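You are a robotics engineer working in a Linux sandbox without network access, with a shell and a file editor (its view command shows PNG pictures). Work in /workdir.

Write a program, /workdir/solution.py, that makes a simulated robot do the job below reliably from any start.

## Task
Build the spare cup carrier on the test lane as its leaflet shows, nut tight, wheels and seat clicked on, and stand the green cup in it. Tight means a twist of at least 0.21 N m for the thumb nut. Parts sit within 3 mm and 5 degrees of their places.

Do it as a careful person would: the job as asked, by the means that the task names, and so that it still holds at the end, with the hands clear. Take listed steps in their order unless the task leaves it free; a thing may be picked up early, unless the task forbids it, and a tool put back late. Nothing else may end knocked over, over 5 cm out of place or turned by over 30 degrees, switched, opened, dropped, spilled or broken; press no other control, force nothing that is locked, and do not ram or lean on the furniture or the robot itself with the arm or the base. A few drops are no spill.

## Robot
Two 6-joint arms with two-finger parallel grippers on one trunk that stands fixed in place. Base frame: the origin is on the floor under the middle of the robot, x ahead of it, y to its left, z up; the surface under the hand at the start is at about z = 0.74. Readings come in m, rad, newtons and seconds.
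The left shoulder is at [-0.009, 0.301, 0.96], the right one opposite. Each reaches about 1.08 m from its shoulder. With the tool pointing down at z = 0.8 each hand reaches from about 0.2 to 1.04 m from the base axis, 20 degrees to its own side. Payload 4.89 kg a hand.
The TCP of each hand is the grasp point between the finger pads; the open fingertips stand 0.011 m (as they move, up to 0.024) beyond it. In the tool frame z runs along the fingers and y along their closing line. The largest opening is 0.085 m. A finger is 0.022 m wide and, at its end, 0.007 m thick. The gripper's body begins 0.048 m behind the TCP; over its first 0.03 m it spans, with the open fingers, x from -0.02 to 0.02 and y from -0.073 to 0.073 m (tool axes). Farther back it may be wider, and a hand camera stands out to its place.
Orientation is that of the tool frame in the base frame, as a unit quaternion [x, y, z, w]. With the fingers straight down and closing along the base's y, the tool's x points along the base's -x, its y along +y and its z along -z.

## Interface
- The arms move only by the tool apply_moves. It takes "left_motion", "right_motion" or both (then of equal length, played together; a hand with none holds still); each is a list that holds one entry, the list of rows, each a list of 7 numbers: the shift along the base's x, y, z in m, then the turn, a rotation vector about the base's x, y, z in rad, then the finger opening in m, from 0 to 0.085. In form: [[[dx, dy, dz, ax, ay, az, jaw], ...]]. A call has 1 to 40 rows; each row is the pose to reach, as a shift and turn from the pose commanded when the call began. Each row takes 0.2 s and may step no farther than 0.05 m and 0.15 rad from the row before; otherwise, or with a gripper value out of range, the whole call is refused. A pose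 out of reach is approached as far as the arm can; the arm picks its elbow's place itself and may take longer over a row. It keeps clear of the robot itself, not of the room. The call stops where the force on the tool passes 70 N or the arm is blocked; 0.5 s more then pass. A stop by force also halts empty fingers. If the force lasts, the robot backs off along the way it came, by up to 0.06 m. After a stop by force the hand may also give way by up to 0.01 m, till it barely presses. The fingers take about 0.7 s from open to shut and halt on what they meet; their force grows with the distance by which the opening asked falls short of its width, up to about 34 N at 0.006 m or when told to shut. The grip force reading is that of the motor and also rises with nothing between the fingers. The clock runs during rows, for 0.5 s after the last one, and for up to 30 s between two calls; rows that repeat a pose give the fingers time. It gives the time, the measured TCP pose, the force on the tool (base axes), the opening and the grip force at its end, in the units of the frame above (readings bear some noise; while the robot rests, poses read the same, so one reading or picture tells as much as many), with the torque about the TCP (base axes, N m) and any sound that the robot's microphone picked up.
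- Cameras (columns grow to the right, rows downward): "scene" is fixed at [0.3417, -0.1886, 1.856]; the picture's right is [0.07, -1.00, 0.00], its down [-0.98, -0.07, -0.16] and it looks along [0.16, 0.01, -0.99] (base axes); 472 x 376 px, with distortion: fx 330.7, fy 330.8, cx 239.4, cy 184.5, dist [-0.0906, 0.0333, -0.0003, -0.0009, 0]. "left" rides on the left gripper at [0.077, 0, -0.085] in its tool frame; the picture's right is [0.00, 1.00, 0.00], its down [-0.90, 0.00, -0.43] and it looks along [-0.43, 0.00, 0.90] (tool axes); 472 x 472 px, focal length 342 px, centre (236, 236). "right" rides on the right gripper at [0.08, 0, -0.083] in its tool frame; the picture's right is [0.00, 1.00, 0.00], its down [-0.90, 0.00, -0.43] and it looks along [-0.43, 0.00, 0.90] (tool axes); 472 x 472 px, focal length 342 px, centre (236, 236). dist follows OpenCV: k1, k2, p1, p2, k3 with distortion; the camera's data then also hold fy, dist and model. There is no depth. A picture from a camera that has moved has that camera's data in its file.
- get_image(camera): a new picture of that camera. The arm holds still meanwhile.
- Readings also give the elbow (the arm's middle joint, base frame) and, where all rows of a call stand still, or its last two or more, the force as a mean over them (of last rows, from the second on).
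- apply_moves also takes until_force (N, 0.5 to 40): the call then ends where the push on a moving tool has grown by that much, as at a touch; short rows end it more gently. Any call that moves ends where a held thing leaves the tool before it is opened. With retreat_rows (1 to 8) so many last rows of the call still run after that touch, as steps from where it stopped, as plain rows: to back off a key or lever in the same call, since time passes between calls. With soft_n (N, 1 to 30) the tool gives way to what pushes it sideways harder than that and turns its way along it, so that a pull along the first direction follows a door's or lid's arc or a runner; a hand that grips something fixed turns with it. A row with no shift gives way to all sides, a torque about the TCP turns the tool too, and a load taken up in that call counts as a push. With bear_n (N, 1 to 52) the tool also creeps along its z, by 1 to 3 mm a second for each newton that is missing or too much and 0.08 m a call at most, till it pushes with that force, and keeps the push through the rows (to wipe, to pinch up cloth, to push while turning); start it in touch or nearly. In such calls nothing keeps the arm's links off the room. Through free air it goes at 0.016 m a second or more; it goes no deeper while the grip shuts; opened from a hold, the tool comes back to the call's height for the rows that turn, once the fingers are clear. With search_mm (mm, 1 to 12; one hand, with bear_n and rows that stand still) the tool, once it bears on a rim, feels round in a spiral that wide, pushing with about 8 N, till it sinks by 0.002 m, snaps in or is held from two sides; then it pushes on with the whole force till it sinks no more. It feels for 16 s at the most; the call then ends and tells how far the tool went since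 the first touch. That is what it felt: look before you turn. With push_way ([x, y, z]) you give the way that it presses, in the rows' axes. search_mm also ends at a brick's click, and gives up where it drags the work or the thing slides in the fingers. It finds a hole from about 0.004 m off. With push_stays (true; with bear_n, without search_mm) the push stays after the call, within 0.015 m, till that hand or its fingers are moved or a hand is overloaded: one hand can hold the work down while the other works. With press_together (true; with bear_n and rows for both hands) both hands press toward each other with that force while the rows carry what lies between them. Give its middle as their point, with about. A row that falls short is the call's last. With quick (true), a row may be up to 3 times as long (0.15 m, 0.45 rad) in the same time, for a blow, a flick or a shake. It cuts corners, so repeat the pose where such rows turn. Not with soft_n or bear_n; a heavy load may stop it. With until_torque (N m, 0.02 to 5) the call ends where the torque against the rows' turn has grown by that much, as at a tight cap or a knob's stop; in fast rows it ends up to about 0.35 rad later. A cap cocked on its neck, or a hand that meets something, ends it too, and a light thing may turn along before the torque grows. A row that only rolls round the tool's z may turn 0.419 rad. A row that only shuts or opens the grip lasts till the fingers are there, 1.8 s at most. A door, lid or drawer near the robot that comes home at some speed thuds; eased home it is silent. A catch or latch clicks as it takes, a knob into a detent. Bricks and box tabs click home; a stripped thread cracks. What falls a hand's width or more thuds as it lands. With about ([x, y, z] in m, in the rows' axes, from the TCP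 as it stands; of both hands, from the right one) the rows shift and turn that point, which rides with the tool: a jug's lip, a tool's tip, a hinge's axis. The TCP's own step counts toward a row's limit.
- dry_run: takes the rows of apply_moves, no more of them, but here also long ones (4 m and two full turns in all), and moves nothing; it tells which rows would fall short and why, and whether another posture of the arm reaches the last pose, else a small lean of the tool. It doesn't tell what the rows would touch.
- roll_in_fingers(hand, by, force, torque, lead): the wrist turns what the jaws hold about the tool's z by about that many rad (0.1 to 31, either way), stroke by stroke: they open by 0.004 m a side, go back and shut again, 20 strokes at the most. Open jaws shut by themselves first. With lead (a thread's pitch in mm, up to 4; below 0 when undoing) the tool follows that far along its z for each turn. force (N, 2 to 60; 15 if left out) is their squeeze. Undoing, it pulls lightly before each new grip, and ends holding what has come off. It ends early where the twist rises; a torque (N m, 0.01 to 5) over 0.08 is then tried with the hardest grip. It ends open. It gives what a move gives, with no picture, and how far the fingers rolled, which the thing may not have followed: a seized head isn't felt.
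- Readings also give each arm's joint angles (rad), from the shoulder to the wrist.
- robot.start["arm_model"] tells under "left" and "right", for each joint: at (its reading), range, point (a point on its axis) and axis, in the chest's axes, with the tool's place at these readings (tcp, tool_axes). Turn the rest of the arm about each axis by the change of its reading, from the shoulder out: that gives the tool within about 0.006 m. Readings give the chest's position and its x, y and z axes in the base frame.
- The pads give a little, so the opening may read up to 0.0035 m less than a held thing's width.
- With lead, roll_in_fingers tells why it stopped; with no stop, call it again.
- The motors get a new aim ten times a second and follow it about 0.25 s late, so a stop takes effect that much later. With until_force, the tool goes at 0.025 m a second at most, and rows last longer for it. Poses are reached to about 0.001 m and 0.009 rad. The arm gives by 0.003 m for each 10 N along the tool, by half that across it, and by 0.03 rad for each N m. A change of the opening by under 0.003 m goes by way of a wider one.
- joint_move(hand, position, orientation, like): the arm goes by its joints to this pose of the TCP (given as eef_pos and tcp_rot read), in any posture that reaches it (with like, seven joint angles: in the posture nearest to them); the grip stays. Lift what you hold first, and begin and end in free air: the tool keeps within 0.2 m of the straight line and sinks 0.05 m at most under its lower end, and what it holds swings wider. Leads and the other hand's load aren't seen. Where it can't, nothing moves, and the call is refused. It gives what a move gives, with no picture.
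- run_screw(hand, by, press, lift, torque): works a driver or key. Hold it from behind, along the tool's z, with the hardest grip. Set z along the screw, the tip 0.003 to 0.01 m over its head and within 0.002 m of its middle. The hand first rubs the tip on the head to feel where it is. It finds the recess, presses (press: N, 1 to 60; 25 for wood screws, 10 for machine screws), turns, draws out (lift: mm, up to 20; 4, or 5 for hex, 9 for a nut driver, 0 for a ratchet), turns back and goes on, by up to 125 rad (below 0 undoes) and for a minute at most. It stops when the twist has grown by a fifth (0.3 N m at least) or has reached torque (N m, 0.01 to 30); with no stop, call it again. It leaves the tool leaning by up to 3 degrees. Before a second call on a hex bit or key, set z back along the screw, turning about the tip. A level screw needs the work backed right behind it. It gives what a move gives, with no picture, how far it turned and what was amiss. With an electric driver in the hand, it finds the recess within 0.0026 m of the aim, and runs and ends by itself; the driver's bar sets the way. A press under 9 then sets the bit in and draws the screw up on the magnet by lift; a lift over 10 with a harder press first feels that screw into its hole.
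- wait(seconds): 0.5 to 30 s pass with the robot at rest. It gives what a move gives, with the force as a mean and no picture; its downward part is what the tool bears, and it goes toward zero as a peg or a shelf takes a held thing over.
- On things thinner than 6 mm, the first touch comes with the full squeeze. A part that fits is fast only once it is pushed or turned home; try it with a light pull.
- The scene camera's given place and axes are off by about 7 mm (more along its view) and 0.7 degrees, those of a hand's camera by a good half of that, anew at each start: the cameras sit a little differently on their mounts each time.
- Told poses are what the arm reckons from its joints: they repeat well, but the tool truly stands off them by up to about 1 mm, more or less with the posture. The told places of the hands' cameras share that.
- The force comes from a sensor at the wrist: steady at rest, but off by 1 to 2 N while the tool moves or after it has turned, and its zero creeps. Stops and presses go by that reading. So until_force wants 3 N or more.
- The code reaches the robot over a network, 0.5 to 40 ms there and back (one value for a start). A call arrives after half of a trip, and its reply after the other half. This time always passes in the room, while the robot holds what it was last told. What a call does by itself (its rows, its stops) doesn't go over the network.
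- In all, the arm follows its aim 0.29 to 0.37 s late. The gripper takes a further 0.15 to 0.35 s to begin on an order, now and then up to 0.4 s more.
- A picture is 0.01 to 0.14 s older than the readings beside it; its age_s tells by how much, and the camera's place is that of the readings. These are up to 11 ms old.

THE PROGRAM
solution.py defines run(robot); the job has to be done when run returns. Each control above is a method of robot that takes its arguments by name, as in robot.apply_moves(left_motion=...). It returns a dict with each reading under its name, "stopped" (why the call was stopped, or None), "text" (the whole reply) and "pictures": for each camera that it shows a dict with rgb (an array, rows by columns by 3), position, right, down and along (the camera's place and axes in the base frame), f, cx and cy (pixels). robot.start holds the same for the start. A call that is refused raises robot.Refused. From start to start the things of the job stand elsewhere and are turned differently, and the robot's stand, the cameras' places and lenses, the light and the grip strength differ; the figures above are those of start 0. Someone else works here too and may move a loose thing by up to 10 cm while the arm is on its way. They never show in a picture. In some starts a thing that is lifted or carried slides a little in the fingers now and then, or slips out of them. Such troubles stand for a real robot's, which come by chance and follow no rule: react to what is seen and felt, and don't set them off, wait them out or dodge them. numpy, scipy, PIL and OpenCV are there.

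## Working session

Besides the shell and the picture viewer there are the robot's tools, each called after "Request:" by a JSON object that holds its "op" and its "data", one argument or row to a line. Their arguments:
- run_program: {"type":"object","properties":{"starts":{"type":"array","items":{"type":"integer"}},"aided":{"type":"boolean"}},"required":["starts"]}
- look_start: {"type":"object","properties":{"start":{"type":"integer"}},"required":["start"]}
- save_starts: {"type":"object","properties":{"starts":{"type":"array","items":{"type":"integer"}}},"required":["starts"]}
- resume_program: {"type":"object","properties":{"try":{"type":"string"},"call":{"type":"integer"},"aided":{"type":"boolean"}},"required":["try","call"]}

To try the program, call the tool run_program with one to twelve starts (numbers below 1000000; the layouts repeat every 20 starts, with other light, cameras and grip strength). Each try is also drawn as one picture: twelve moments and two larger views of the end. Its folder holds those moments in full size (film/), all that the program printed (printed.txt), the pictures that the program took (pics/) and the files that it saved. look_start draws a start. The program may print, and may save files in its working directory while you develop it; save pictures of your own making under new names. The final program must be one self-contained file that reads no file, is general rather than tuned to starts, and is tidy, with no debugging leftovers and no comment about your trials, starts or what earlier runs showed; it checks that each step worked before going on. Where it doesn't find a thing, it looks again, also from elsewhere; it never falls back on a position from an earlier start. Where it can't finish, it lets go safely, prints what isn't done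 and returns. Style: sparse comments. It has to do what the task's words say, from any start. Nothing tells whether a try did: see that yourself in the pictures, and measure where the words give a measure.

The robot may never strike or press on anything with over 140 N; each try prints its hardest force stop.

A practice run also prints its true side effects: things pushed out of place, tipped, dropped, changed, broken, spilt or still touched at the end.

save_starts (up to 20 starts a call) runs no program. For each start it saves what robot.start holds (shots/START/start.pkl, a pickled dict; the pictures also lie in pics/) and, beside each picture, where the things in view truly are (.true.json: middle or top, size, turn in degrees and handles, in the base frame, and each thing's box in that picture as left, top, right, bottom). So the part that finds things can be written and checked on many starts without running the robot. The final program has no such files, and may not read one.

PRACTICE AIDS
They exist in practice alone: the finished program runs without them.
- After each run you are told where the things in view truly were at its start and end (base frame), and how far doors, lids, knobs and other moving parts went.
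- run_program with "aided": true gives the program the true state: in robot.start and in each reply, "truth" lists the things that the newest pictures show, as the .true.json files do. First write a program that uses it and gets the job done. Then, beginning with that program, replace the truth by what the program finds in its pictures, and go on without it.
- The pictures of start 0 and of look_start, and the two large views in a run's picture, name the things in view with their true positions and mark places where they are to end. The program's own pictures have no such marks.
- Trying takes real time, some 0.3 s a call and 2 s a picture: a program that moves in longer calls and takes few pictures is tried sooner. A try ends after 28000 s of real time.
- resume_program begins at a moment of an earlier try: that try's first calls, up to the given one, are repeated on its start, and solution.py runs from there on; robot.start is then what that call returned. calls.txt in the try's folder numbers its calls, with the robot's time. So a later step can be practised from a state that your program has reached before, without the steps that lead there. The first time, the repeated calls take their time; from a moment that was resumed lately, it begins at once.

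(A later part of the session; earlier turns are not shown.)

```bash
cd /workdir; cat src/h_grasps.py src/i_job.py src/j_build.py src/y_run.py
```

```text
class Grasp:
    """The tool's pose in the frame of the part that it holds."""

    def __init__(self, width, tip, yaw, lean, out=0, aside=0, roll=0, cost=0):
        self.width, self.axial = width * MM, lean == out == aside == 0
        self.cost = cost + 1.6 * abs(lean) + 0.25 * (lean < 0)
        R = attitude(yaw, lean, -np.sign(out) * np.radians(roll))
        low_corner = -np.sign(lean) * R[:, 0]
        shift = min(11 * abs(np.sin(lean)), 8)
        touch = spin(yaw) @ [aside, out, tip + (11 - shift) * abs(np.sin(lean))]
        self.pose = Pose((touch - shift * low_corner) * MM - fingertip(self.width) * R[:, 2], R)
        self.wide, self.ajar = min(self.width + 11 * MM, OPEN), min(self.width + (4 if out else 6) * MM, OPEN)


def grasps(width, tip, yaws=(0,), leans=(0, 10, 20, 30, 40, 50, -10, -20, -30), out=0, **options):
    return [Grasp(width, tip, np.radians(yaw), np.radians(lean), side, **options)
            for yaw in yaws for lean in leans for side in {out, -out}]


def cylinder_grasps(width, tip):
    off_centre = [grasps(width, tip, leans=(0, 15, -15), aside=5 * side, cost=0.45) for side in SIDES]
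    return grasps(width, tip) + off_centre[0] + off_centre[1]


def righting_grasps(width, tip, radius, yaws=(0,)):
    """Steep grasps, which suit a part both lying on its side and upright."""
    found = []
    for lean in (52, 60, 67, -28, -36):
        overhang = (11 + min(11 * abs(np.sin(np.radians(lean))), 8)) * np.cos(np.radians(lean)) - radius + 1.8
        found += grasps(width, tip, yaws, [lean], aside=np.sign(lean) * max(overhang, 0), cost=0.7 * (lean < 0))
    return found


GRASPS = {
    'clamp': grasps(26, 1.5, (0, 180)) + grasps(75.8, 18, (90, 270), cost=0.5),
    'sled': grasps(16, 9, range(0, 360, 15)),
    'wheel': cylinder_grasps(21.5, 4),
    'seal': grasps(13, 1.2, leans=(0, 10, 20, 28, -10, -20), out=50.3),
    'drum': grasps(25.4, 6.5, range(0, 360, 15), leans=(0, 10, 20, 30, -10, -20)),
    'nut': cylinder_grasps(27.6, 3),
    'weight': cylinder_grasps(24.9, 8),
    'slug': cylinder_grasps(14, 12),
    'seat': grasps(15.4, 14, out=39.3),
    'cup': grasps(5, 86, out=39.6, roll=7),
}
RIGHTING_GRASPS = {
    'clamp': righting_grasps(75.8, 14, 7, (90, 270)),
    'wheel': righting_grasps(21.5, 1.5, 10.8),
    'nut': righting_grasps(27.6, 1.5, 13.5),
    'weight': righting_grasps(24.9, 3, 12.2),
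    'slug': righting_grasps(14, 3, 6.9),
    'cup': righting_grasps(71, 35, 35),
}
WALL_GRASPS = grasps(4, 24, range(0, 360, 15), leans=(0, 15, 30), out=58.8)


def same_poses(thing, pose):
    """The poses in which a part looks and serves just as in this one."""
    if thing.shape.round and pose.tilt <= TOPPLED:
        return [pose.spun(yaw - pose.yaw) for yaw in np.radians(np.arange(0, 360, 2 if thing.kind == 'seal' else 7.5))]
    if thing.shape.round:
        pose = pose.spun(np.arctan2(pose.R[2, 1], pose.R[2, 0]))
    ends = [pose]
    if thing.kind in SMALL:
        ends.append(pose * Pose((thing.shape.low + thing.shape.high) * UP, turn([np.pi, 0, 0])))
    return [end.spun(yaw) for end in ends for yaw in (0, np.pi)]


class Transfer:
    """One way to bring a part from where it is to a goal."""

    def __init__(self, cost, arm, thing, grasp, start, goal):
        self.cost, self.arm, self.thing, self.grasp, self.start, self.goal = cost, arm, thing, grasp, start, goal


def transfers(relief, arm, thing, start, goal, grasp):
    """The ways to bring a part from start to goal with this grasp."""
    ends = []
    for pose, jaw in ((start, grasp.wide), (goal.moved(MM * UP), grasp.ajar)):
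        ends.append([])
        for same in same_poses(thing, pose):
            tool = same * grasp.pose
            cost = relief.admits(arm, tool, jaw) if tool.tilt > 1.9 else None
            if cost is not None and relief.lets_pass(arm, [tool.moved(z * UP) for z in (0.04, 0.08)]):
                ends[-1].append((cost, arm.joints(tool)[1], same))
        if not ends[-1]:
            return
    for cost, twist, same in ends[0]:
        extra, place = min(((other + 0.05 * abs(twist - turned) + 0.04 * abs(turned), place)
                            for other, turned, place in ends[1]), key=lambda entry: entry[0])
        yield Transfer(grasp.cost + cost + extra, arm, thing, grasp, same, place.moved(-MM * UP))


class Planner(Scout):
    """Chooses how to grip the parts."""

    def hover(self, pose, jaws, load=None, least=20 * MM):
        """The pose raised till the fingers and a load are clear of what is under them."""
        points = np.vstack([hand_points(round(jaw / MM))[0] for jaw in jaws] + ([] if load is None else [load]))
        return pose.moved(np.clip(11 * MM - self.relief.above(self.relief.wide, pose(points)), least, 0.15) * UP)

    def ways(self, things, goal, choices, tried):
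        """The ways to bring one of the things to the goal, the best first, unlike those tried before."""
        queue, order = [], itertools.count()
        for grasp in sorted(choices, key=lambda grasp: grasp.cost):
            while queue and queue[0][0] <= grasp.cost:
                yield heapq.heappop(queue)[-1]
            for thing, arm in itertools.product(things, self.arms):
                for way in transfers(self.relief, arm, thing, thing.pose, goal, grasp):
                    repeated = sum(max(1 - angle_between(way.start.R @ grasp.pose.R, R), 0) for R in tried)
                    heapq.heappush(queue, (way.cost + 0.15 * (arm is not self.active) + 0.7 * repeated, next(order), way))
        while queue:
            yield heapq.heappop(queue)[-1]

    def passable(self, way):
        arm, grasp = way.arm, way.grasp
        load = grasp.pose.inv()(way.thing.shape.points)
        fetch = self.hover(way.start * grasp.pose, [grasp.width])
        bring = self.hover(way.goal * grasp.pose, [grasp.width, OPEN], load)
        return (self.route(arm, bring, fetch, hand_outline(grasp.wide, load))
                and self.route(arm, bring, arm.home, hand_outline(OPEN))
                and self.route(arm, fetch, bring, hand_outline(grasp.wide)))

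    def plan(self, things, goal, choices, tried=()):
        return next(filter(self.passable, itertools.islice(self.ways(things, goal, choices, tried), 40)), None)

    def free_spots(self, thing):
        """Places on the table where a part can be set down and gripped anew, the best first."""
        reach, relief = thing.shape.reach, self.relief
        disc = np.vstack([circle((0, 0), r, 0)[0] for r in np.arange(4 * MM, reach + 0.032, 0.012)])
        spots = []
        for x, y in itertools.product(np.arange(-0.26, 0.2, 0.03), np.arange(-0.36, 0.36, 0.03)):
            spot = self.lane.pose.p + [x, y, 0]
            inside = cv2.pointPolygonTest(self.field, tuple(map(float, spot[:2] / MM)), True) * MM
            if inside > 0.5 * reach and relief.above(relief.wide, spot + disc) > -MM:
                spots.append(Pose(spot, spin(self.lane.pose.yaw)))
        return sorted(spots, key=lambda spot: norm(spot.p - thing.pose.p) + 0.8 * norm(spot.p - self.lane.pose.p))

    def plan_shift(self, thing, suits, tried):
        """A way to set a part down upright on a free spot that suits."""
        choices = RIGHTING_GRASPS.get(thing.kind, []) if thing.toppled else GRASPS[thing.kind]
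        if any(self.relief.admits(arm, same * grasp.pose, grasp.wide) is not None
               for grasp in choices for arm in self.arms for same in same_poses(thing, thing.pose)):
            for spot in itertools.islice(filter(suits, self.free_spots(thing)), 25):
                if way := self.plan([thing], spot, choices, tried):
                    return way
        return None

    def plan_detour(self, thing, goal, choices, tried):
        """For a part that cannot go straight to its goal: a way to regrip it, or to move a neighbour aside."""
        def serves(spot):
            return any(any(transfers(self.relief, arm, thing, spot, goal, grasp))
                       for grasp in choices for arm in self.arms)

        way = self.plan_shift(thing, serves, tried)
        neighbours = [other for other in self.things if other.kind in GRASPS and not other.fixed and other is not thing
                      and norm(other.pose.p - thing.pose.p) < 0.2]
        for other in sorted(neighbours, key=lambda other: other.gaps(thing).min()):
            if way is None:
                self.things.remove(other)
                in_the_way = self.plan_shift(thing, serves, tried)
                self.things.append(other)
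                way = in_the_way and self.plan_shift(other, lambda spot: norm(spot.p - thing.pose.p) > 0.2, tried)
        return way


class Handler(Planner):
    """Picks parts up and sets them down."""

    def look_from(self, arm, pose):
        self.travel(arm, pose)
        return arm.look()

    def look_down_on(self, arm, thing, hover):
        """A picture from straight above the thing, with the tool turned as it is at the hover."""
        ahead = spin(swing_and_yaw(hover.R)[1])
        for shift in ((0.065, 0, 0.035), (0.06, 0.03, 0.05), (0.06, -0.03, 0.05), (0.03, 0.05, 0.05),
                      (0.03, -0.05, 0.05), (0, 0.05, 0.05), (0, -0.05, 0.05), (0.02, 0, 0.05), (0, 0, 0.04)):
            pose = hover.moved(ahead @ shift + 0.5 * min(thing.shape.reach, 0.06) * UP)
            if self.relief.admits(arm, pose, arm.jaw) is not None and self.route(arm, pose):
                return self.look_from(arm, pose)
        return self.look_from(arm, hover)

    def measure(self, thing, views):
        """Corrects a thing's pose; tells how well each picture shows it and how much higher than taken it seems."""
        shape, pose, others = thing.shape, thing.pose, self.around(thing)
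        grid = np.arange(-4, 4.1, 0.5) * MM
        shifts = np.array(list(itertools.product(grid, grid, [0])))
        start = pose.moved(shifts[support(shape, pose, views[:1], others, shifts).argmax()])
        seen = fit(shape, start, views, ASKEW if thing.askew else LEVEL, others, (5, 4, 3, 2, 2, 1.5), prior=pose)[0]
        thing.pose = seen if thing.askew else seen.at_height(pose.p[2])
        return [support(shape, seen, [view], others)[0] for view in views], seen.p[2] - pose.p[2]

    def take_hold(self, way):
        """Looks closely at the part and closes the fingers on it."""
        arm, thing, grasp = way.arm, way.thing, way.grasp
        self.engage(arm)
        thing.pose, arm.jaw = way.start, grasp.wide
        views = []
        for least in (0.27, 0.2):
            hover = self.hover(thing.pose * grasp.pose, [grasp.width])
            views.append(self.look_from(arm, hover) if views else self.look_down_on(arm, thing, hover))
            scores, rise = self.measure(thing, views)
            if scores[-1] < least or abs(rise) > 7 * MM:
                raise Misplaced(f'the {thing.kind} is not where it was seen')
        tool = thing.pose * grasp.pose
        arm.move(straight(arm.aim, tool.at_height(arm.aim.p[2])))
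        if arm.feel(tool, 5, step=4 * MM) and arm.pose.p[2] > tool.p[2] + 2 * MM:
            raise Misplaced(f'the fingers met something on their way down to the {thing.kind}')
        arm.grip(0)
        if abs(arm.width - grasp.width) > 3.5 * MM:
            width = arm.width
            arm.grip(grasp.wide)
            raise Misplaced(f'the fingers closed to {width / MM:.0f} mm on the {thing.kind}')
        held = arm.pose.inv() * thing.pose
        arm.take(thing, held.moved([0, grasp.pose.inv().p[1] - held.p[1], 0]))

    def lift(self, arm):
        arm.withdraw(self.hover(arm.aim, [arm.width], arm.load_points))

    def check_hold(self, arm):
        """Looks how the part lies in the fingers; it may have slid down or turned between them."""
        view = arm.look()
        arm.check_grip()
        shape, held, axes = arm.load.shape, view.tool * arm.in_hand, spin(swing_and_yaw(view.tool.R)[1])
        grip = view.tool([0, 0, fingertip(arm.width) - 5 * MM])

        def fitted(asides, drops, turns, loose):
            shifts = np.array(list(itertools.product(asides, (-0.7, 0, 0.7), drops))) * MM @ axes.T
            swung = [Pose(grip, turn(angle * axes[:, 1])) * held.moved(-grip) for angle in np.radians(turns)]
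            scores = np.array([support(shape, pose, [view], shifts=shifts) for pose in swung])
            which, shift = np.unravel_index(scores.argmax(), scores.shape)
            start = swung[which].moved(shifts[shift])
            pose = fit(shape, start, [view], loose, spans=(4, 3, 2, 2, 1.5), axes=axes)[0]
            return support(shape, pose, [view])[0], pose

        options = [fitted([0], [0], [0], [0.15 * MM, 0.7 * MM, 1.5 * MM, 0.02, 0.02, 0.02]),
                   fitted([0], np.arange(-12, 4, 0.6), [0], [0.15 * MM, 0.7 * MM, 1.5 * MM, 0.02, 0.03, 0.02]),
                   fitted(range(-8, 9), range(-10, 4), range(-20, 21, 4), [MM, 0.7 * MM, MM, 0.03, 0.05, 0.02])]
        score, pose = max(((score - 0.06 * k, pose) for k, (score, pose) in enumerate(options)), key=lambda o: o[0])
        if norm(pose.p - held.p) < 2.2 * MM:
            pose = pose.at_height(held.p[2])
        arm.in_hand = view.tool.inv() * pose
        return score

    def lower(self, arm, goal):
        """Carries the part over the goal and lowers it till it touches."""
        self.travel(arm, self.hover(goal * arm.in_hand.inv(), [arm.width], arm.load_points))
        self.check_hold(arm)
        tool = goal * arm.in_hand.inv()
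        arm.move(straight(arm.aim, tool.at_height(arm.aim.p[2])))
        arm.feel(tool.moved(-7 * MM * UP), 8)

    def let_go(self, arm, grasp):
        arm.unload()
        arm.grip(min(max(grasp.ajar, arm.width + 4 * MM), OPEN))
        self.clear(arm)

    def clear(self, arm):
        arm.withdraw(self.hover(arm.aim, [arm.width, OPEN], least=0))
        arm.jaw = OPEN

    def set_down(self, arm, grasp, goal):
        thing = arm.load
        self.lower(arm, goal)
        arm.check_grip()
        if abs(arm.load_above(goal)) > 6 * MM:
            raise Trouble(f'the {thing.kind} did not come down on the table')
        self.let_go(arm, grasp)
        thing.pose = goal

    def shift(self, way):
        self.take_hold(way)
        self.lift(way.arm)
        self.set_down(way.arm, way.grasp, way.goal)
        way.thing.askew = False

    def put_back(self, way):
        """Frees the hand of a part that it still holds, at the spot that the part came from or at another."""
        arm, thing = way.arm, way.thing
        for spot in [way.start, *self.free_spots(thing)[:9:4]]:
            places = [same for same in same_poses(thing, spot)
                      if self.relief.admits(arm, same * arm.in_hand.inv(), way.grasp.ajar) is not None]
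            if places and arm.holds:
                try:
                    self.lift(arm)
                    return self.set_down(arm, way.grasp, min(places, key=lambda p: angle_between(p.R, way.start.R)))
                except Trouble as trouble:
                    print(trouble)


class Step:
    """A part and its place in the frame of the thing that takes it; slack is how high it may seem when in (mm)."""

    def __init__(self, kind, holder, at, slack, clicks=False):
        self.kind, self.holder, self.clicks = kind, holder, clicks
        self.at, self.slack = np.array(at) * MM, slack * MM

    def place(self, holder):
        return Pose(holder.pose.p + spin(holder.pose.yaw) @ self.at, spin(holder.pose.yaw))


STEPS = [
    Step('clamp', 'lane', (0, 0, 14.4), 3.4),
    Step('sled', 'clamp', (0, 0, 10.1), 6),
    *[Step('wheel', 'sled', (x, y, 6.9), 5, clicks=True) for x, y in CORNERS],
    Step('seal', 'sled', (0, 0, 6.3), 6),
    Step('drum', 'sled', (0, 0, 11.6), 6),
    Step('nut', 'sled', (0, 0, 29.5), 3),
    *[Step('weight', 'clamp', (33 * s, 0, 25.9), 6) for s in SIDES],
    *[Step('slug', 'drum', (0, 38 * s, 4.2), 3.4) for s in SIDES],
    Step('seat', 'drum', (0, 0, 32.7), 3.4, clicks=True),
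    Step('cup', 'seat', (0, 0, 10.2), 7),
]
THREAD_LENGTH, THREAD_PITCH, NUT_TORQUE = 7 * MM, 1.25, 0.3


class Builder(Handler):
    """Puts the carrier together."""

    def part(self, kind):
        return next(thing for thing in self.things if thing.kind == kind)

    def inspect(self, arm, thing, hover):
        views = [self.look_down_on(arm, thing, hover), self.look_from(arm, hover)]
        scores, rise = self.measure(thing, views)
        return max(scores) > 0.3 and min(scores) > 0.15, rise

    def insert(self, step, arm, goal):
        """Lowers the part into its place, feeling round for it and pushing it home where that is needed."""
        snaps = arm.snaps

        def is_in(slack):
            return arm.snaps > snaps if step.clicks else arm.holds and abs(arm.load_above(goal)) < slack

        for reach in (4, 6):
            self.lower(arm, goal)
            if arm.holds and not is_in(0) and arm.load_above(goal) > 0.65 * step.slack:
                arm.press(12, search_mm=reach)
            for force in (20, 32) if step.clicks else ():
                if arm.holds and not is_in(0) and arm.load_above(goal) < step.slack:
                    arm.press(force)
            if is_in(step.slack):
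                return
            arm.check_grip()
            self.lift(arm)
        raise Trouble(f'the {step.kind} does not go into its place')

    def tighten(self, arm, goal):
        """Runs the held nut down its thread; tells whether it got tight and how far above its place it ended."""
        nut, in_hand = arm.load, arm.in_hand
        arm.unload()
        for _ in range(6):
            arm.screw(25, THREAD_PITCH, torque=NUT_TORQUE)
            nut.pose = arm.pose * in_hand
            if arm.stopped or nut.pose.p[2] < goal.p[2] - 3 * MM:
                break
        tight, high = 'torque asked for' in arm.stopped, nut.pose.p[2] - goal.p[2]
        nut.pose = goal.moved(max(high, 0) * UP)
        self.clear(arm)
        return tight, high

    def screw_down(self, step, way, goal, hover):
        arm, nut = way.arm, way.thing
        for attempt in range(3):
            tight, high = self.tighten(arm, goal)
            if tight and high < step.slack:
                return
            nut.pose = goal.moved(THREAD_LENGTH / 2 * UP)
            seen, rise = self.inspect(arm, nut, hover.moved(0.01 * UP))
            if not seen and not tight:
                raise Misplaced('the nut is not on its thread')
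            if attempt < 2:
                self.take_hold(Transfer(0, arm, nut, way.grasp, nut.pose.moved(seen * rise * UP), goal))
                if tight:
                    arm.screw(-2 * np.pi, THREAD_PITCH)
        raise Failure('the nut does not get tight in its place')

    def sits(self, step, arm, thing, goal, hover):
        for raised in (0.02, 0.05):
            thing.pose = goal
            seen, rise = self.inspect(arm, thing, hover.moved(raised * UP))
            if seen and abs(rise) < step.slack and norm(thing.pose.p - goal.p) < 3.5 * MM:
                return True
        return False

    def straighten(self, arm, hover):
        """Turns the carrier back in line with the lane, as the nut drags it round within its play."""
        sled, drum = self.part('sled'), self.part('drum')
        seen, _ = self.inspect(arm, sled, hover.moved(0.03 * UP))
        skew = wrap(sled.pose.yaw - self.lane.pose.yaw, np.pi)
        way = seen and abs(skew) > np.radians(1.2) and self.plan([drum], drum.pose, WALL_GRASPS)
        if way:
            arm = way.arm
            try:
                self.take_hold(way)
                arm.move([Pose(drum.pose.p, spin(-skew * k)) * arm.aim.moved(-drum.pose.p) for k in (0.3, 0.6, 1)])
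            except Trouble as trouble:
                print(trouble)
            self.let_go(arm, way.grasp) if arm.load else self.clear(arm)

    def put_in(self, step, way):
        arm, thing, grasp, holder = way.arm, way.thing, way.grasp, self.part(step.holder)
        self.engage(arm)
        arm.jaw = OPEN
        hover = self.hover(way.goal * grasp.pose, [grasp.width, OPEN], grasp.pose.inv()(thing.shape.points))
        yaw = way.goal.yaw - holder.pose.yaw
        if not self.inspect(arm, holder, hover)[0]:
            raise Trouble(f'the {holder.kind} is not seen in its place')
        goal = step.place(holder).spun(yaw)
        self.take_hold(way)
        self.lift(arm)
        thing.askew = False
        if step.kind == 'nut':
            self.insert(step, arm, goal.moved(THREAD_LENGTH * UP))
            self.screw_down(step, way, goal, hover)
        else:
            self.insert(step, arm, goal)
            self.let_go(arm, grasp)
            thing.pose = goal
            if not step.clicks and not self.sits(step, arm, thing, goal, hover):
                raise Misplaced(f'the {thing.kind} is not seen in its place')
        thing.fixed = True
        if step.kind == 'nut':
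            self.straighten(arm, hover)

    def recover(self, way, trouble):
        """Frees the hand after a trouble and finds the part again if it is lost."""
        arm, lost = way.arm, isinstance(trouble, Misplaced)
        if arm.holds:
            self.put_back(way)
        if arm.holds:
            raise Failure(f'the {way.thing.kind} cannot be set down')
        if arm.load:
            arm.unload()
            lost = True
        if self.active is arm:
            self.clear(arm)
        if lost:
            self.find_again(way.thing)

    def install(self, step):
        choices = [grasp for grasp in GRASPS[step.kind] if grasp.axial or step.kind != 'nut']
        tried = []
        for _ in range(10):
            spare = [thing for thing in self.things if thing.kind == step.kind and not thing.fixed]
            goal = step.place(self.part(step.holder))
            astray = [thing for thing in spare if thing.toppled or thing.askew]
            direct = self.plan([thing for thing in astray or spare if not thing.toppled], goal, choices, tried)
            way = direct or next(filter(None, (self.plan_detour(thing, goal, choices, tried)
                                               for thing in astray + spare)), None)
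            if way is None:
                raise Failure(f'there is no way to grip the {step.kind}')
            try:
                self.put_in(step, way) if direct else self.shift(way)
            except Trouble as trouble:
                print(trouble)
                tried.append(way.start.R @ way.grasp.pose.R)
                self.recover(way, trouble)
            if way.thing.fixed:
                return
        raise Failure(f'the {step.kind} could not be put in its place')

    def build(self, steps):
        """Does the steps in their order and strikes each off the list once it is done."""
        self.survey()
        self.find_parts()
        while steps:
            self.install(steps[0])
            steps.pop(0)

    def retire(self):
        """Sets down what a hand still holds and takes the hand out of the way."""
        arm = self.active
        if arm and arm.holds:
            arm.feel(arm.aim.moved(-0.25 * UP), 5, step=5 * MM)
            arm.unload()
            arm.grip(min(arm.width + 6 * MM, OPEN))
        if arm:
            self.clear(arm)
            self.park(arm)


def run(robot):
    builder, steps = Builder(robot), list(STEPS)
    for phase in (lambda: builder.build(steps), builder.retire):
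        try:
            phase()
        except (Trouble, Failure, robot.Refused) as problem:
            print('stopped:', problem)
    print('not done: ' + ', '.join(step.kind for step in steps) if steps else 'the carrier is built and the cup stands in it')
```

```bash
cd /workdir; cat src/z_debug.py; cat sum.py; cat show.py
```

```text
import pickle, time, traceback
np.set_printoptions(precision=2, suppress=True, linewidth=170)
LOG = []
STATE = {}
def log(*a):
    P = STATE.get('P'); LOG.append(f"[{P.n} p{len(VIEWS) - 1} {P.t:.0f}s] " + ' '.join(str(x) for x in a))
class Proxy:
    def __init__(s, robot):
        s.r, s.n, s.start, s.Refused = robot, 0, robot.start, robot.Refused
        s.t = 0; s.last = robot.start; s.known = []
    def __getattr__(s, name):
        def call(**kw):
            r = getattr(s.r, name)(**kw); s.n += 1; s.t = r.get('t', s.t); s.last = r
            if r.get('stopped') and 'as much as was asked' not in r['stopped'] and 'it sank' not in r['stopped']: log('   !!', name, r['stopped'])
            for l in r['text'].split('\n'):
                if l.startswith('heard'): log('   !!', l)
            if name == 'roll_in_fingers': log('   roll', r.get('fingers rolled'), r[kw['hand'] + '_eef_pos'][2], r['stopped'])
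            return r
        return call
VIEWS = []; RECS = []
_init = View.__init__
def init(s, picture, arm):
    _init(s, picture, arm); s.n = len(VIEWS); s.truth = arm.robot.last.get('truth') if arm.robot.n else None
    VIEWS.append((arm.robot.n, arm.side, s.jaw, s.truth))
    B = STATE.get('B')
    for t in s.truth or []:
        kind = NAMES.get(t['name']); c = np.array(t['centre'])
        if not kind or not B or B.views: continue
        mid = UP * t['size'][2] / 2
        bel = [(arm.pose * arm.in_hand if arm.load is th else th.pose, th) for th in B.things if th.kind == kind and all(a.load is not th for a in B.arms if a is not arm)]
        if not bel: e = (kind, 'unknown', tuple(c), t['tilt'])
        else:
            p, th = min(bel, key=lambda b: norm(b[0](mid) - c)); d = c - p(mid)
            if norm(d) < (5 if th.fixed else 3.5) * MM and abs(min(t['tilt'], 180 - t['tilt']) - np.degrees(min(p.tilt, np.pi - p.tilt))) < 3.5: continue
            e = (kind, 'held' if arm.load is th else '', tuple(c), t['tilt'])
        if e not in SEEN: SEEN.add(e); log('   TRUTH', e[0], e[1], c * 1000, 'tilt', t['tilt'], 'off', (d / MM).round(1) if bel else '', 'in tool', (d @ arm.pose.R / MM).round(1) if e[1] == 'held' else (arm.pose.p * 1000).round())
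SEEN = set()
NAMES = {'belt clamp':'clamp','carrier sled':'sled','drum seal':'seal','carrier drum':'drum','ballast weight':'weight','sensor slug':'slug','test cup':'cup','guide wheel':'wheel','thumb nut':'nut','cup seat':'seat'}
View.__init__ = init
def dpose(a, b, R=np.eye(3)): return f"d {(a.p - b.p) @ R / MM} rot {np.degrees(turn_of(a.R @ b.R.T) @ R)}"
def raw(pose): return pose.p, pose.R
def wrapm(cls, name):
    def deco(f):
        orig = getattr(cls, name)
        setattr(cls, name, lambda *a, **k: f(orig, *a, **k))
    return deco
def rec(tag, B, thing, views, pose):
    RECS.append((tag, thing.kind, [v.n for v in views], raw(pose), [(t.kind, raw(t.pose)) for t in B.standing if t is not thing]))
@wrapm(Builder, 'measure')
def _(orig, B, thing, views, *a, **k):
    before = thing.pose; r = orig(B, thing, views, *a, **k)
    log('  measure', thing.kind, np.array(r[0]), f'rise {r[1] / MM:.1f}', dpose(thing.pose, before), 'lane', B.lane.pose.inv()(thing.pose.p) / MM, '' if thing.shape.round else f'{np.degrees(wrap(thing.pose.yaw - B.lane.pose.yaw, np.pi)):.1f}')
    rec('measure', B, thing, views, thing.pose); return r
@wrapm(Builder, 'confirm')
def _(orig, B, thing, views):
    r = orig(B, thing, views)
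    if not B.views and r > 0.28: log('    candidate', thing.kind, f'{r:.2f}', (thing.points.mean(axis=0) * 1000).round(), f'tilt {np.degrees(thing.pose.tilt):.0f}', 'askew' * thing.askew, 'room' * B.has_room(thing))
    return r
@wrapm(Builder, 'find_again')
def _(orig, B, thing):
    log('FIND', thing.kind); t0 = time.process_time(); orig(B, thing); t = B.things[-1]
    log('FOUND', t.kind, (t.points.mean(axis=0) * 1000).round(), f'tilt {np.degrees(t.pose.tilt):.0f}', f'cpu {time.process_time() - t0:.0f}')
@wrapm(Builder, 'check_hold')
def _(orig, B, arm):
    th = arm.load; before = arm.in_hand
    try: r = orig(B, arm)
    finally: RECS.append(('hold', th.kind, [len(VIEWS) - 1], raw(arm.pose * arm.in_hand), [(th.kind, raw(arm.pose * before))]))
    log('  hold', th.kind, f'{r:.2f}', dpose(arm.in_hand, before), f'w {arm.width / MM:.1f}/{arm.held_width / MM:.1f}', true_off(arm)); return r
@wrapm(Builder, 'lower')
def _(orig, B, arm, goal):
    STATE['goal'] = goal
    orig(B, arm, goal); log(f'  lower gap {arm.load_above(goal) / MM:.1f}', 'touch' if arm.stopped else 'free', true_off(arm))
@wrapm(Builder, 'take_hold')
def _(orig, B, way):
    log('pick', way.thing.kind, way.arm.side, f'lean {180 - np.degrees((way.start * way.grasp.pose).tilt):.0f} cost {way.cost:.2f}', (way.thing.pose.p * 1000).round())
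    return orig(B, way)
@wrapm(Builder, 'shift')
def _(orig, B, way):
    log('SHIFT', way.thing.kind, (way.goal.p * 1000).round()); return orig(B, way)
@wrapm(Builder, 'lift')
def _(orig, B, arm):
    orig(B, arm)
    if STATE.get('after_lift'): STATE['after_lift'](B, arm)
def enc(x):
    if isinstance(x, Pose): return ('#pose', x.p, x.R)
    if isinstance(x, Thing): return ('#thing', id(x), {k: enc(v) for k, v in vars(x).items() if k != 'shape'})
    if isinstance(x, Arm): return ('#arm', id(x), {k: enc(v) for k, v in vars(x).items() if k != 'robot'})
    if isinstance(x, (list, tuple)): return ('#list', type(x), [enc(v) for v in x])
    return x
def dec(x, robot, memo):
    if not isinstance(x, tuple): return x
    if x[0] == '#pose': return Pose(x[1], x[2])
    if x[0] == '#list': return x[1](dec(v, robot, memo) for v in x[2])
    if x[1] not in memo:
        o = memo[x[1]] = object.__new__(Thing if x[0] == '#thing' else Arm)
        vars(o).update({k: dec(v, robot, memo) for k, v in x[2].items()})
        if x[0] == '#thing': o.shape = SHAPES[o.kind]
        else: o.robot = robot
    return memo[x[1]]
@wrapm(Builder, 'install')
def _(orig, B, step):
    k = STATE['k'] = STEPS.index(step); log('STEP', step.kind)
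    if k >= STATE.get('until', 99): raise SystemExit
    pickle.dump((k, STATE['P'].n, {a: enc(v) for a, v in vars(B).items() if a not in ('robot', 'drawn', 'views')}), open(f'state{k}.pkl', 'wb'))
    return orig(B, step)
def true_off(arm):
    th = arm.load; T = [t for t in arm.robot.last.get('truth') or [] if th and NAMES.get(t['name']) == th.kind]
    if not T: return ''
    p = (arm.pose * arm.in_hand)(UP * T[0]['size'][2] / 2); t = min(T, key=lambda t: norm(t['centre'] - p))
    return f"true {((t['centre'] - p) @ arm.pose.R / MM).round(1)} tilt {t['tilt']}"
@wrapm(Arm, 'press')
def _(orig, arm, *a, **k):
    p, t = arm.pose, arm.robot.t; orig(arm, *a, **k)
    log('  PRESS', *a, *k.values(), 'd', (arm.pose.p - p.p) @ p.R / MM, f"gap {arm.load_above(STATE['goal']) / MM:.1f} {arm.robot.t - t:.0f}s", true_off(arm), 'F', np.array(arm.robot.last[arm.side + '_ft_force']))
@wrapm(Arm, 'play')
def _(orig, arm, poses, **k):
    r = orig(arm, poses, **k)
    if r and not k and len(poses) > 1 and norm(arm.pose.p - poses[-1].p) > 2 * MM:
        log('   short', len(poses), dpose(arm.pose, poses[-1]), (poses[-1].p * 1000).round())
    return r
_print = print
def print(*a): log('PRINT', *a); _print(*a)
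_run = run
_build = Builder.build
def build(B, steps):
    STATE['B'] = B
    if 'state' not in STATE: return _build(B, steps)
    k, STATE['P'].n, state = STATE['state']; memo = {}
    vars(B).update({a: dec(v, B.robot, memo) for a, v in state.items()}); del steps[:k]
    while steps: B.install(steps[0]); steps.pop(0)
Builder.build = build
def run(robot):
    P = STATE['P'] = Proxy(robot); t0 = time.process_time()
    try:
        exec(open('/workdir/debug_cfg.py').read(), globals())
        if robot.start['t']:
            STATE['state'] = pickle.load(open(STATE['resume'], 'rb'))
            def blank(B, robot): B.robot, B.drawn, B.views = robot, (None, None), []
            Builder.__init__ = blank
        _run(P)
    except SystemExit: pass
    except Exception: log(traceback.format_exc()); _print(traceback.format_exc().split('\n')[-2])
    B = STATE['B']
    _print('calls', P.n, 'sim', round(P.t), 'cpu', round(time.process_time() - t0))
    open('log.txt', 'w').write('\n'.join(LOG) + '\n')
    pickle.dump(dict(views=VIEWS, recs=RECS, arms={a.side: (a.mount.p, a.mount.R, a.mount_error.p, a.mount_error.R, a.offset) for a in B.arms}, lane=(B.lane.pose.p, B.lane.pose.R)), open('meta.pkl', 'wb'))
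import sys,re,glob
for d in sorted(sum([glob.glob('/workdir/runs/'+a+'*') for a in sys.argv[1:]],[]),key=lambda d:(len(d),d)):
    try: L=open(d+'/log.txt').read().split('\n')
    except FileNotFoundError: print(d,'no log'); continue
    print('==',d.split('/')[-1],sum('STEP' in l for l in L),'steps',sum('PRESS 12' in l for l in L),'searches'); step=''; pend=None
    for i,l in enumerate(L):
        if 'STEP' in l: step=l.split()[-1]; continue
        show=any(k in l for k in ('PRINT','TRUTH','short','Error','Trouble','FOUND','SHIFT')) and 'is built' not in l
        if '!!' in l and 'snap' not in l and 'torque asked' not in l: show=True
        m=re.search(r'lower gap (\S+) (\w+)',l)
        if m and (abs(float(m[1]))>2.4 or m[2]=='free') and not any('PRESS' in x for x in L[i+1:i+4]): show=True
        m=re.search(r'PRESS (\d+).* gap (\S+) (\d+)s',l)
        if m and (abs(float(m[2]))>2 or m[1]!='12' or int(m[3])>12): show=True
        m=re.search(r'hold \w+ (\S+) d \[(.*?)\] rot \[(.*?)\]',l)
        if m and (float(m[1])<0.25 or max(abs(float(x)) for x in m[2].split())>1.6 or max(abs(float(x)) for x in m[3].split())>2.5): show=True
        m=re.search(r'measure \w+ \[(.*?)\] rise (\S+) d \[(.*?)\]',l)
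        if m and (min(map(float,m[1].split()))<0.27 or abs(float(m[2]))>3 or max(abs(float(x)) for x in m[3].split())>3): show=True
        if show: print(' ',step,re.sub(r'\s+',' ',l).replace('[ ','[').replace(' ]',']')[:170])
from dev import *
# show.py run kind|n1,n2 [tag]
R=Run('runs/'+sys.argv[1]); ims=[]; lab=[]
sel=sys.argv[2]; crop=len(sys.argv)<4 or sys.argv[3]!='full'
if sel[0].isdigit():
    for n in map(int,sel.split(',')):
        rs=[r for r in R.recs if n in r[2]]; v=R.view(n)
        b=[(SHAPES[rs[-1][1]],rs[-1][3])] if rs else []
        ims.append(draw(v,b,crop=b[0] if b and crop else None,N=314) if b and crop else draw(v,b)); lab.append(n)
    if len({i.shape for i in ims})>1: ims=[cv2.resize(i,(400,400)) for i in ims]
else:
    seen=set()
    for tag,kind,ns,p,oth in R.recs[::-1]:
        if kind in sel.split(','):
            for n in ns[::-1]:
                if (n,kind) not in seen: seen.add((n,kind)); ims.insert(0,draw(R.view(n),[(SHAPES[kind],p)],crop=(SHAPES[kind],p),N=300)); lab.insert(0,f'{n} {tag}')
    ims=ims[:20]
sheet(ims,min(len(ims),5 if ims[0].shape[0]<400 else 3),labels=lab)
```

Request:
{"op": "run_program", "data": {
  "starts": [22],
  "aided": true
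}}

```text
start 22: the program ran to its end; ended at 869 s after 419 calls; force stops 0; side effects: none; picture: runs/018_start22/film.png
truly, at the start (base frame, m): belt clamp middle [0.751, -0.303, 0.761], turned 93.0 degrees; carrier sled middle [0.769, 0.156, 0.761], turned -40.0 degrees; drum seal middle [0.964, -0.092, 0.752], turned -113.0 degrees; carrier drum middle [0.941, 0.143, 0.759], turned 88.0 degrees; ballast weight middle [0.703, -0.344, 0.751], turned -166.0 degrees; sensor slug middle [0.633, -0.182, 0.753], turned 86.0 degrees; ballast weight middle [0.853, -0.423, 0.751], turned -28.0 degrees; sensor slug middle [0.748, -0.08, 0.753], turned 76.0 degrees; test cup middle [1.035, -0.445, 0.793], turned -52.0 degrees; guide wheel middle [0.697, -0.441, 0.747], turned -20.0 degrees; guide wheel middle [0.66, -0.119, 0.747], turned 52.0 degrees; guide wheel middle [0.745, -0.039, 0.747], turned -52.0 degrees; guide wheel middle [0.692, -0.167, 0.747], turned -29.0 degrees; thumb nut middle [0.895, -0.493, 0.747], turned 177.0 degrees; cup seat middle [0.929, -0.265, 0.754], turned 120.0 degrees
truly, at the end (base frame, m): belt clamp middle [0.831, -0.09, 0.775], turned 90.0 degrees; carrier sled middle [0.831, -0.091, 0.785], turned 90.0 degrees; carrier drum middle [0.831, -0.09, 0.795], turned 90.0 degrees; sensor slug middle [0.869, -0.09, 0.793], turned 76.0 degrees; test cup middle [0.83, -0.09, 0.872], turned -33.0 degrees; guide wheel middle [0.881, -0.15, 0.779], turned 2.0 degrees; guide wheel middle [0.781, -0.031, 0.779], turned 59.0 degrees; guide wheel middle [0.781, -0.151, 0.779], turned -61.0 degrees; guide wheel middle [0.881, -0.03, 0.779], turned -14.0 degrees; cup seat middle [0.831, -0.09, 0.823], turned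 136.0 degrees
the sled is not where it was seen
the carrier is built and the cup stands in it
calls 419 sim 869 cpu 108
```

```bash
cd /workdir; python3 sum.py 018; grep -n "FIND\|FOUND\|candidate" runs/018_start22/log.txt | head -20
```

```text
== 018_start22 15 steps 1 searches
  sled [83 p37 170s] TRUTH sled [763. 208. 761.] tilt 0 off [-5.5 51.8 0.5] in tool [767. 157. 818.]
  sled [83 p37 170s] measure sled [0.51 0.01] rise -0.8 d [0.01 -0. 0.] rot [0.01 0.02 0.] lane [246.04 62.98 -0.43] 49.8
  sled [83 p37 170s] PRINT the sled is not where it was seen
  sled [88 p38 181s] TRUTH sled unknown [760. 237. 761.] tilt 0 off in tool [815. 154. 935.]
  sled [90 p39 185s] FOUND sled [760. 238. 748.] tilt 0 cpu 26
  nut [237 p80 433s] SHIFT nut [842. -360. 740.]
  slug [367 p118 789s] hold slug 0.45 d [-0.01 -0.54 2.16] rot [-0.27 0.27 -0.] w 14.0/14.0 true [-0.6 -0.1 -2.6] tilt 0
  slug [369 p118 796s] lower gap -2.5 free true [-0.4 -0.1 -1.9] tilt 1
  cup [408 p130 850s] hold cup 0.63 d [2.56 0.02 -2.92] rot [0.32 -0.51 0.19] w 5.5/5.5 true [-1.1 0.4 2.6] tilt 1
  cup [410 p130 856s] lower gap 2.6 touch true [-1.6 0.6 2.5] tilt 0
16:[84 p37 171s] FIND sled
18:[90 p39 185s]     candidate sled 0.61 [760. 238. 748.] tilt 0  room
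19:[90 p39 185s]     candidate sled 0.61 [760. 238. 747.] tilt 0 askew room
20:[90 p39 185s] FOUND sled [760. 238. 748.] tilt 0 cpu 26
```

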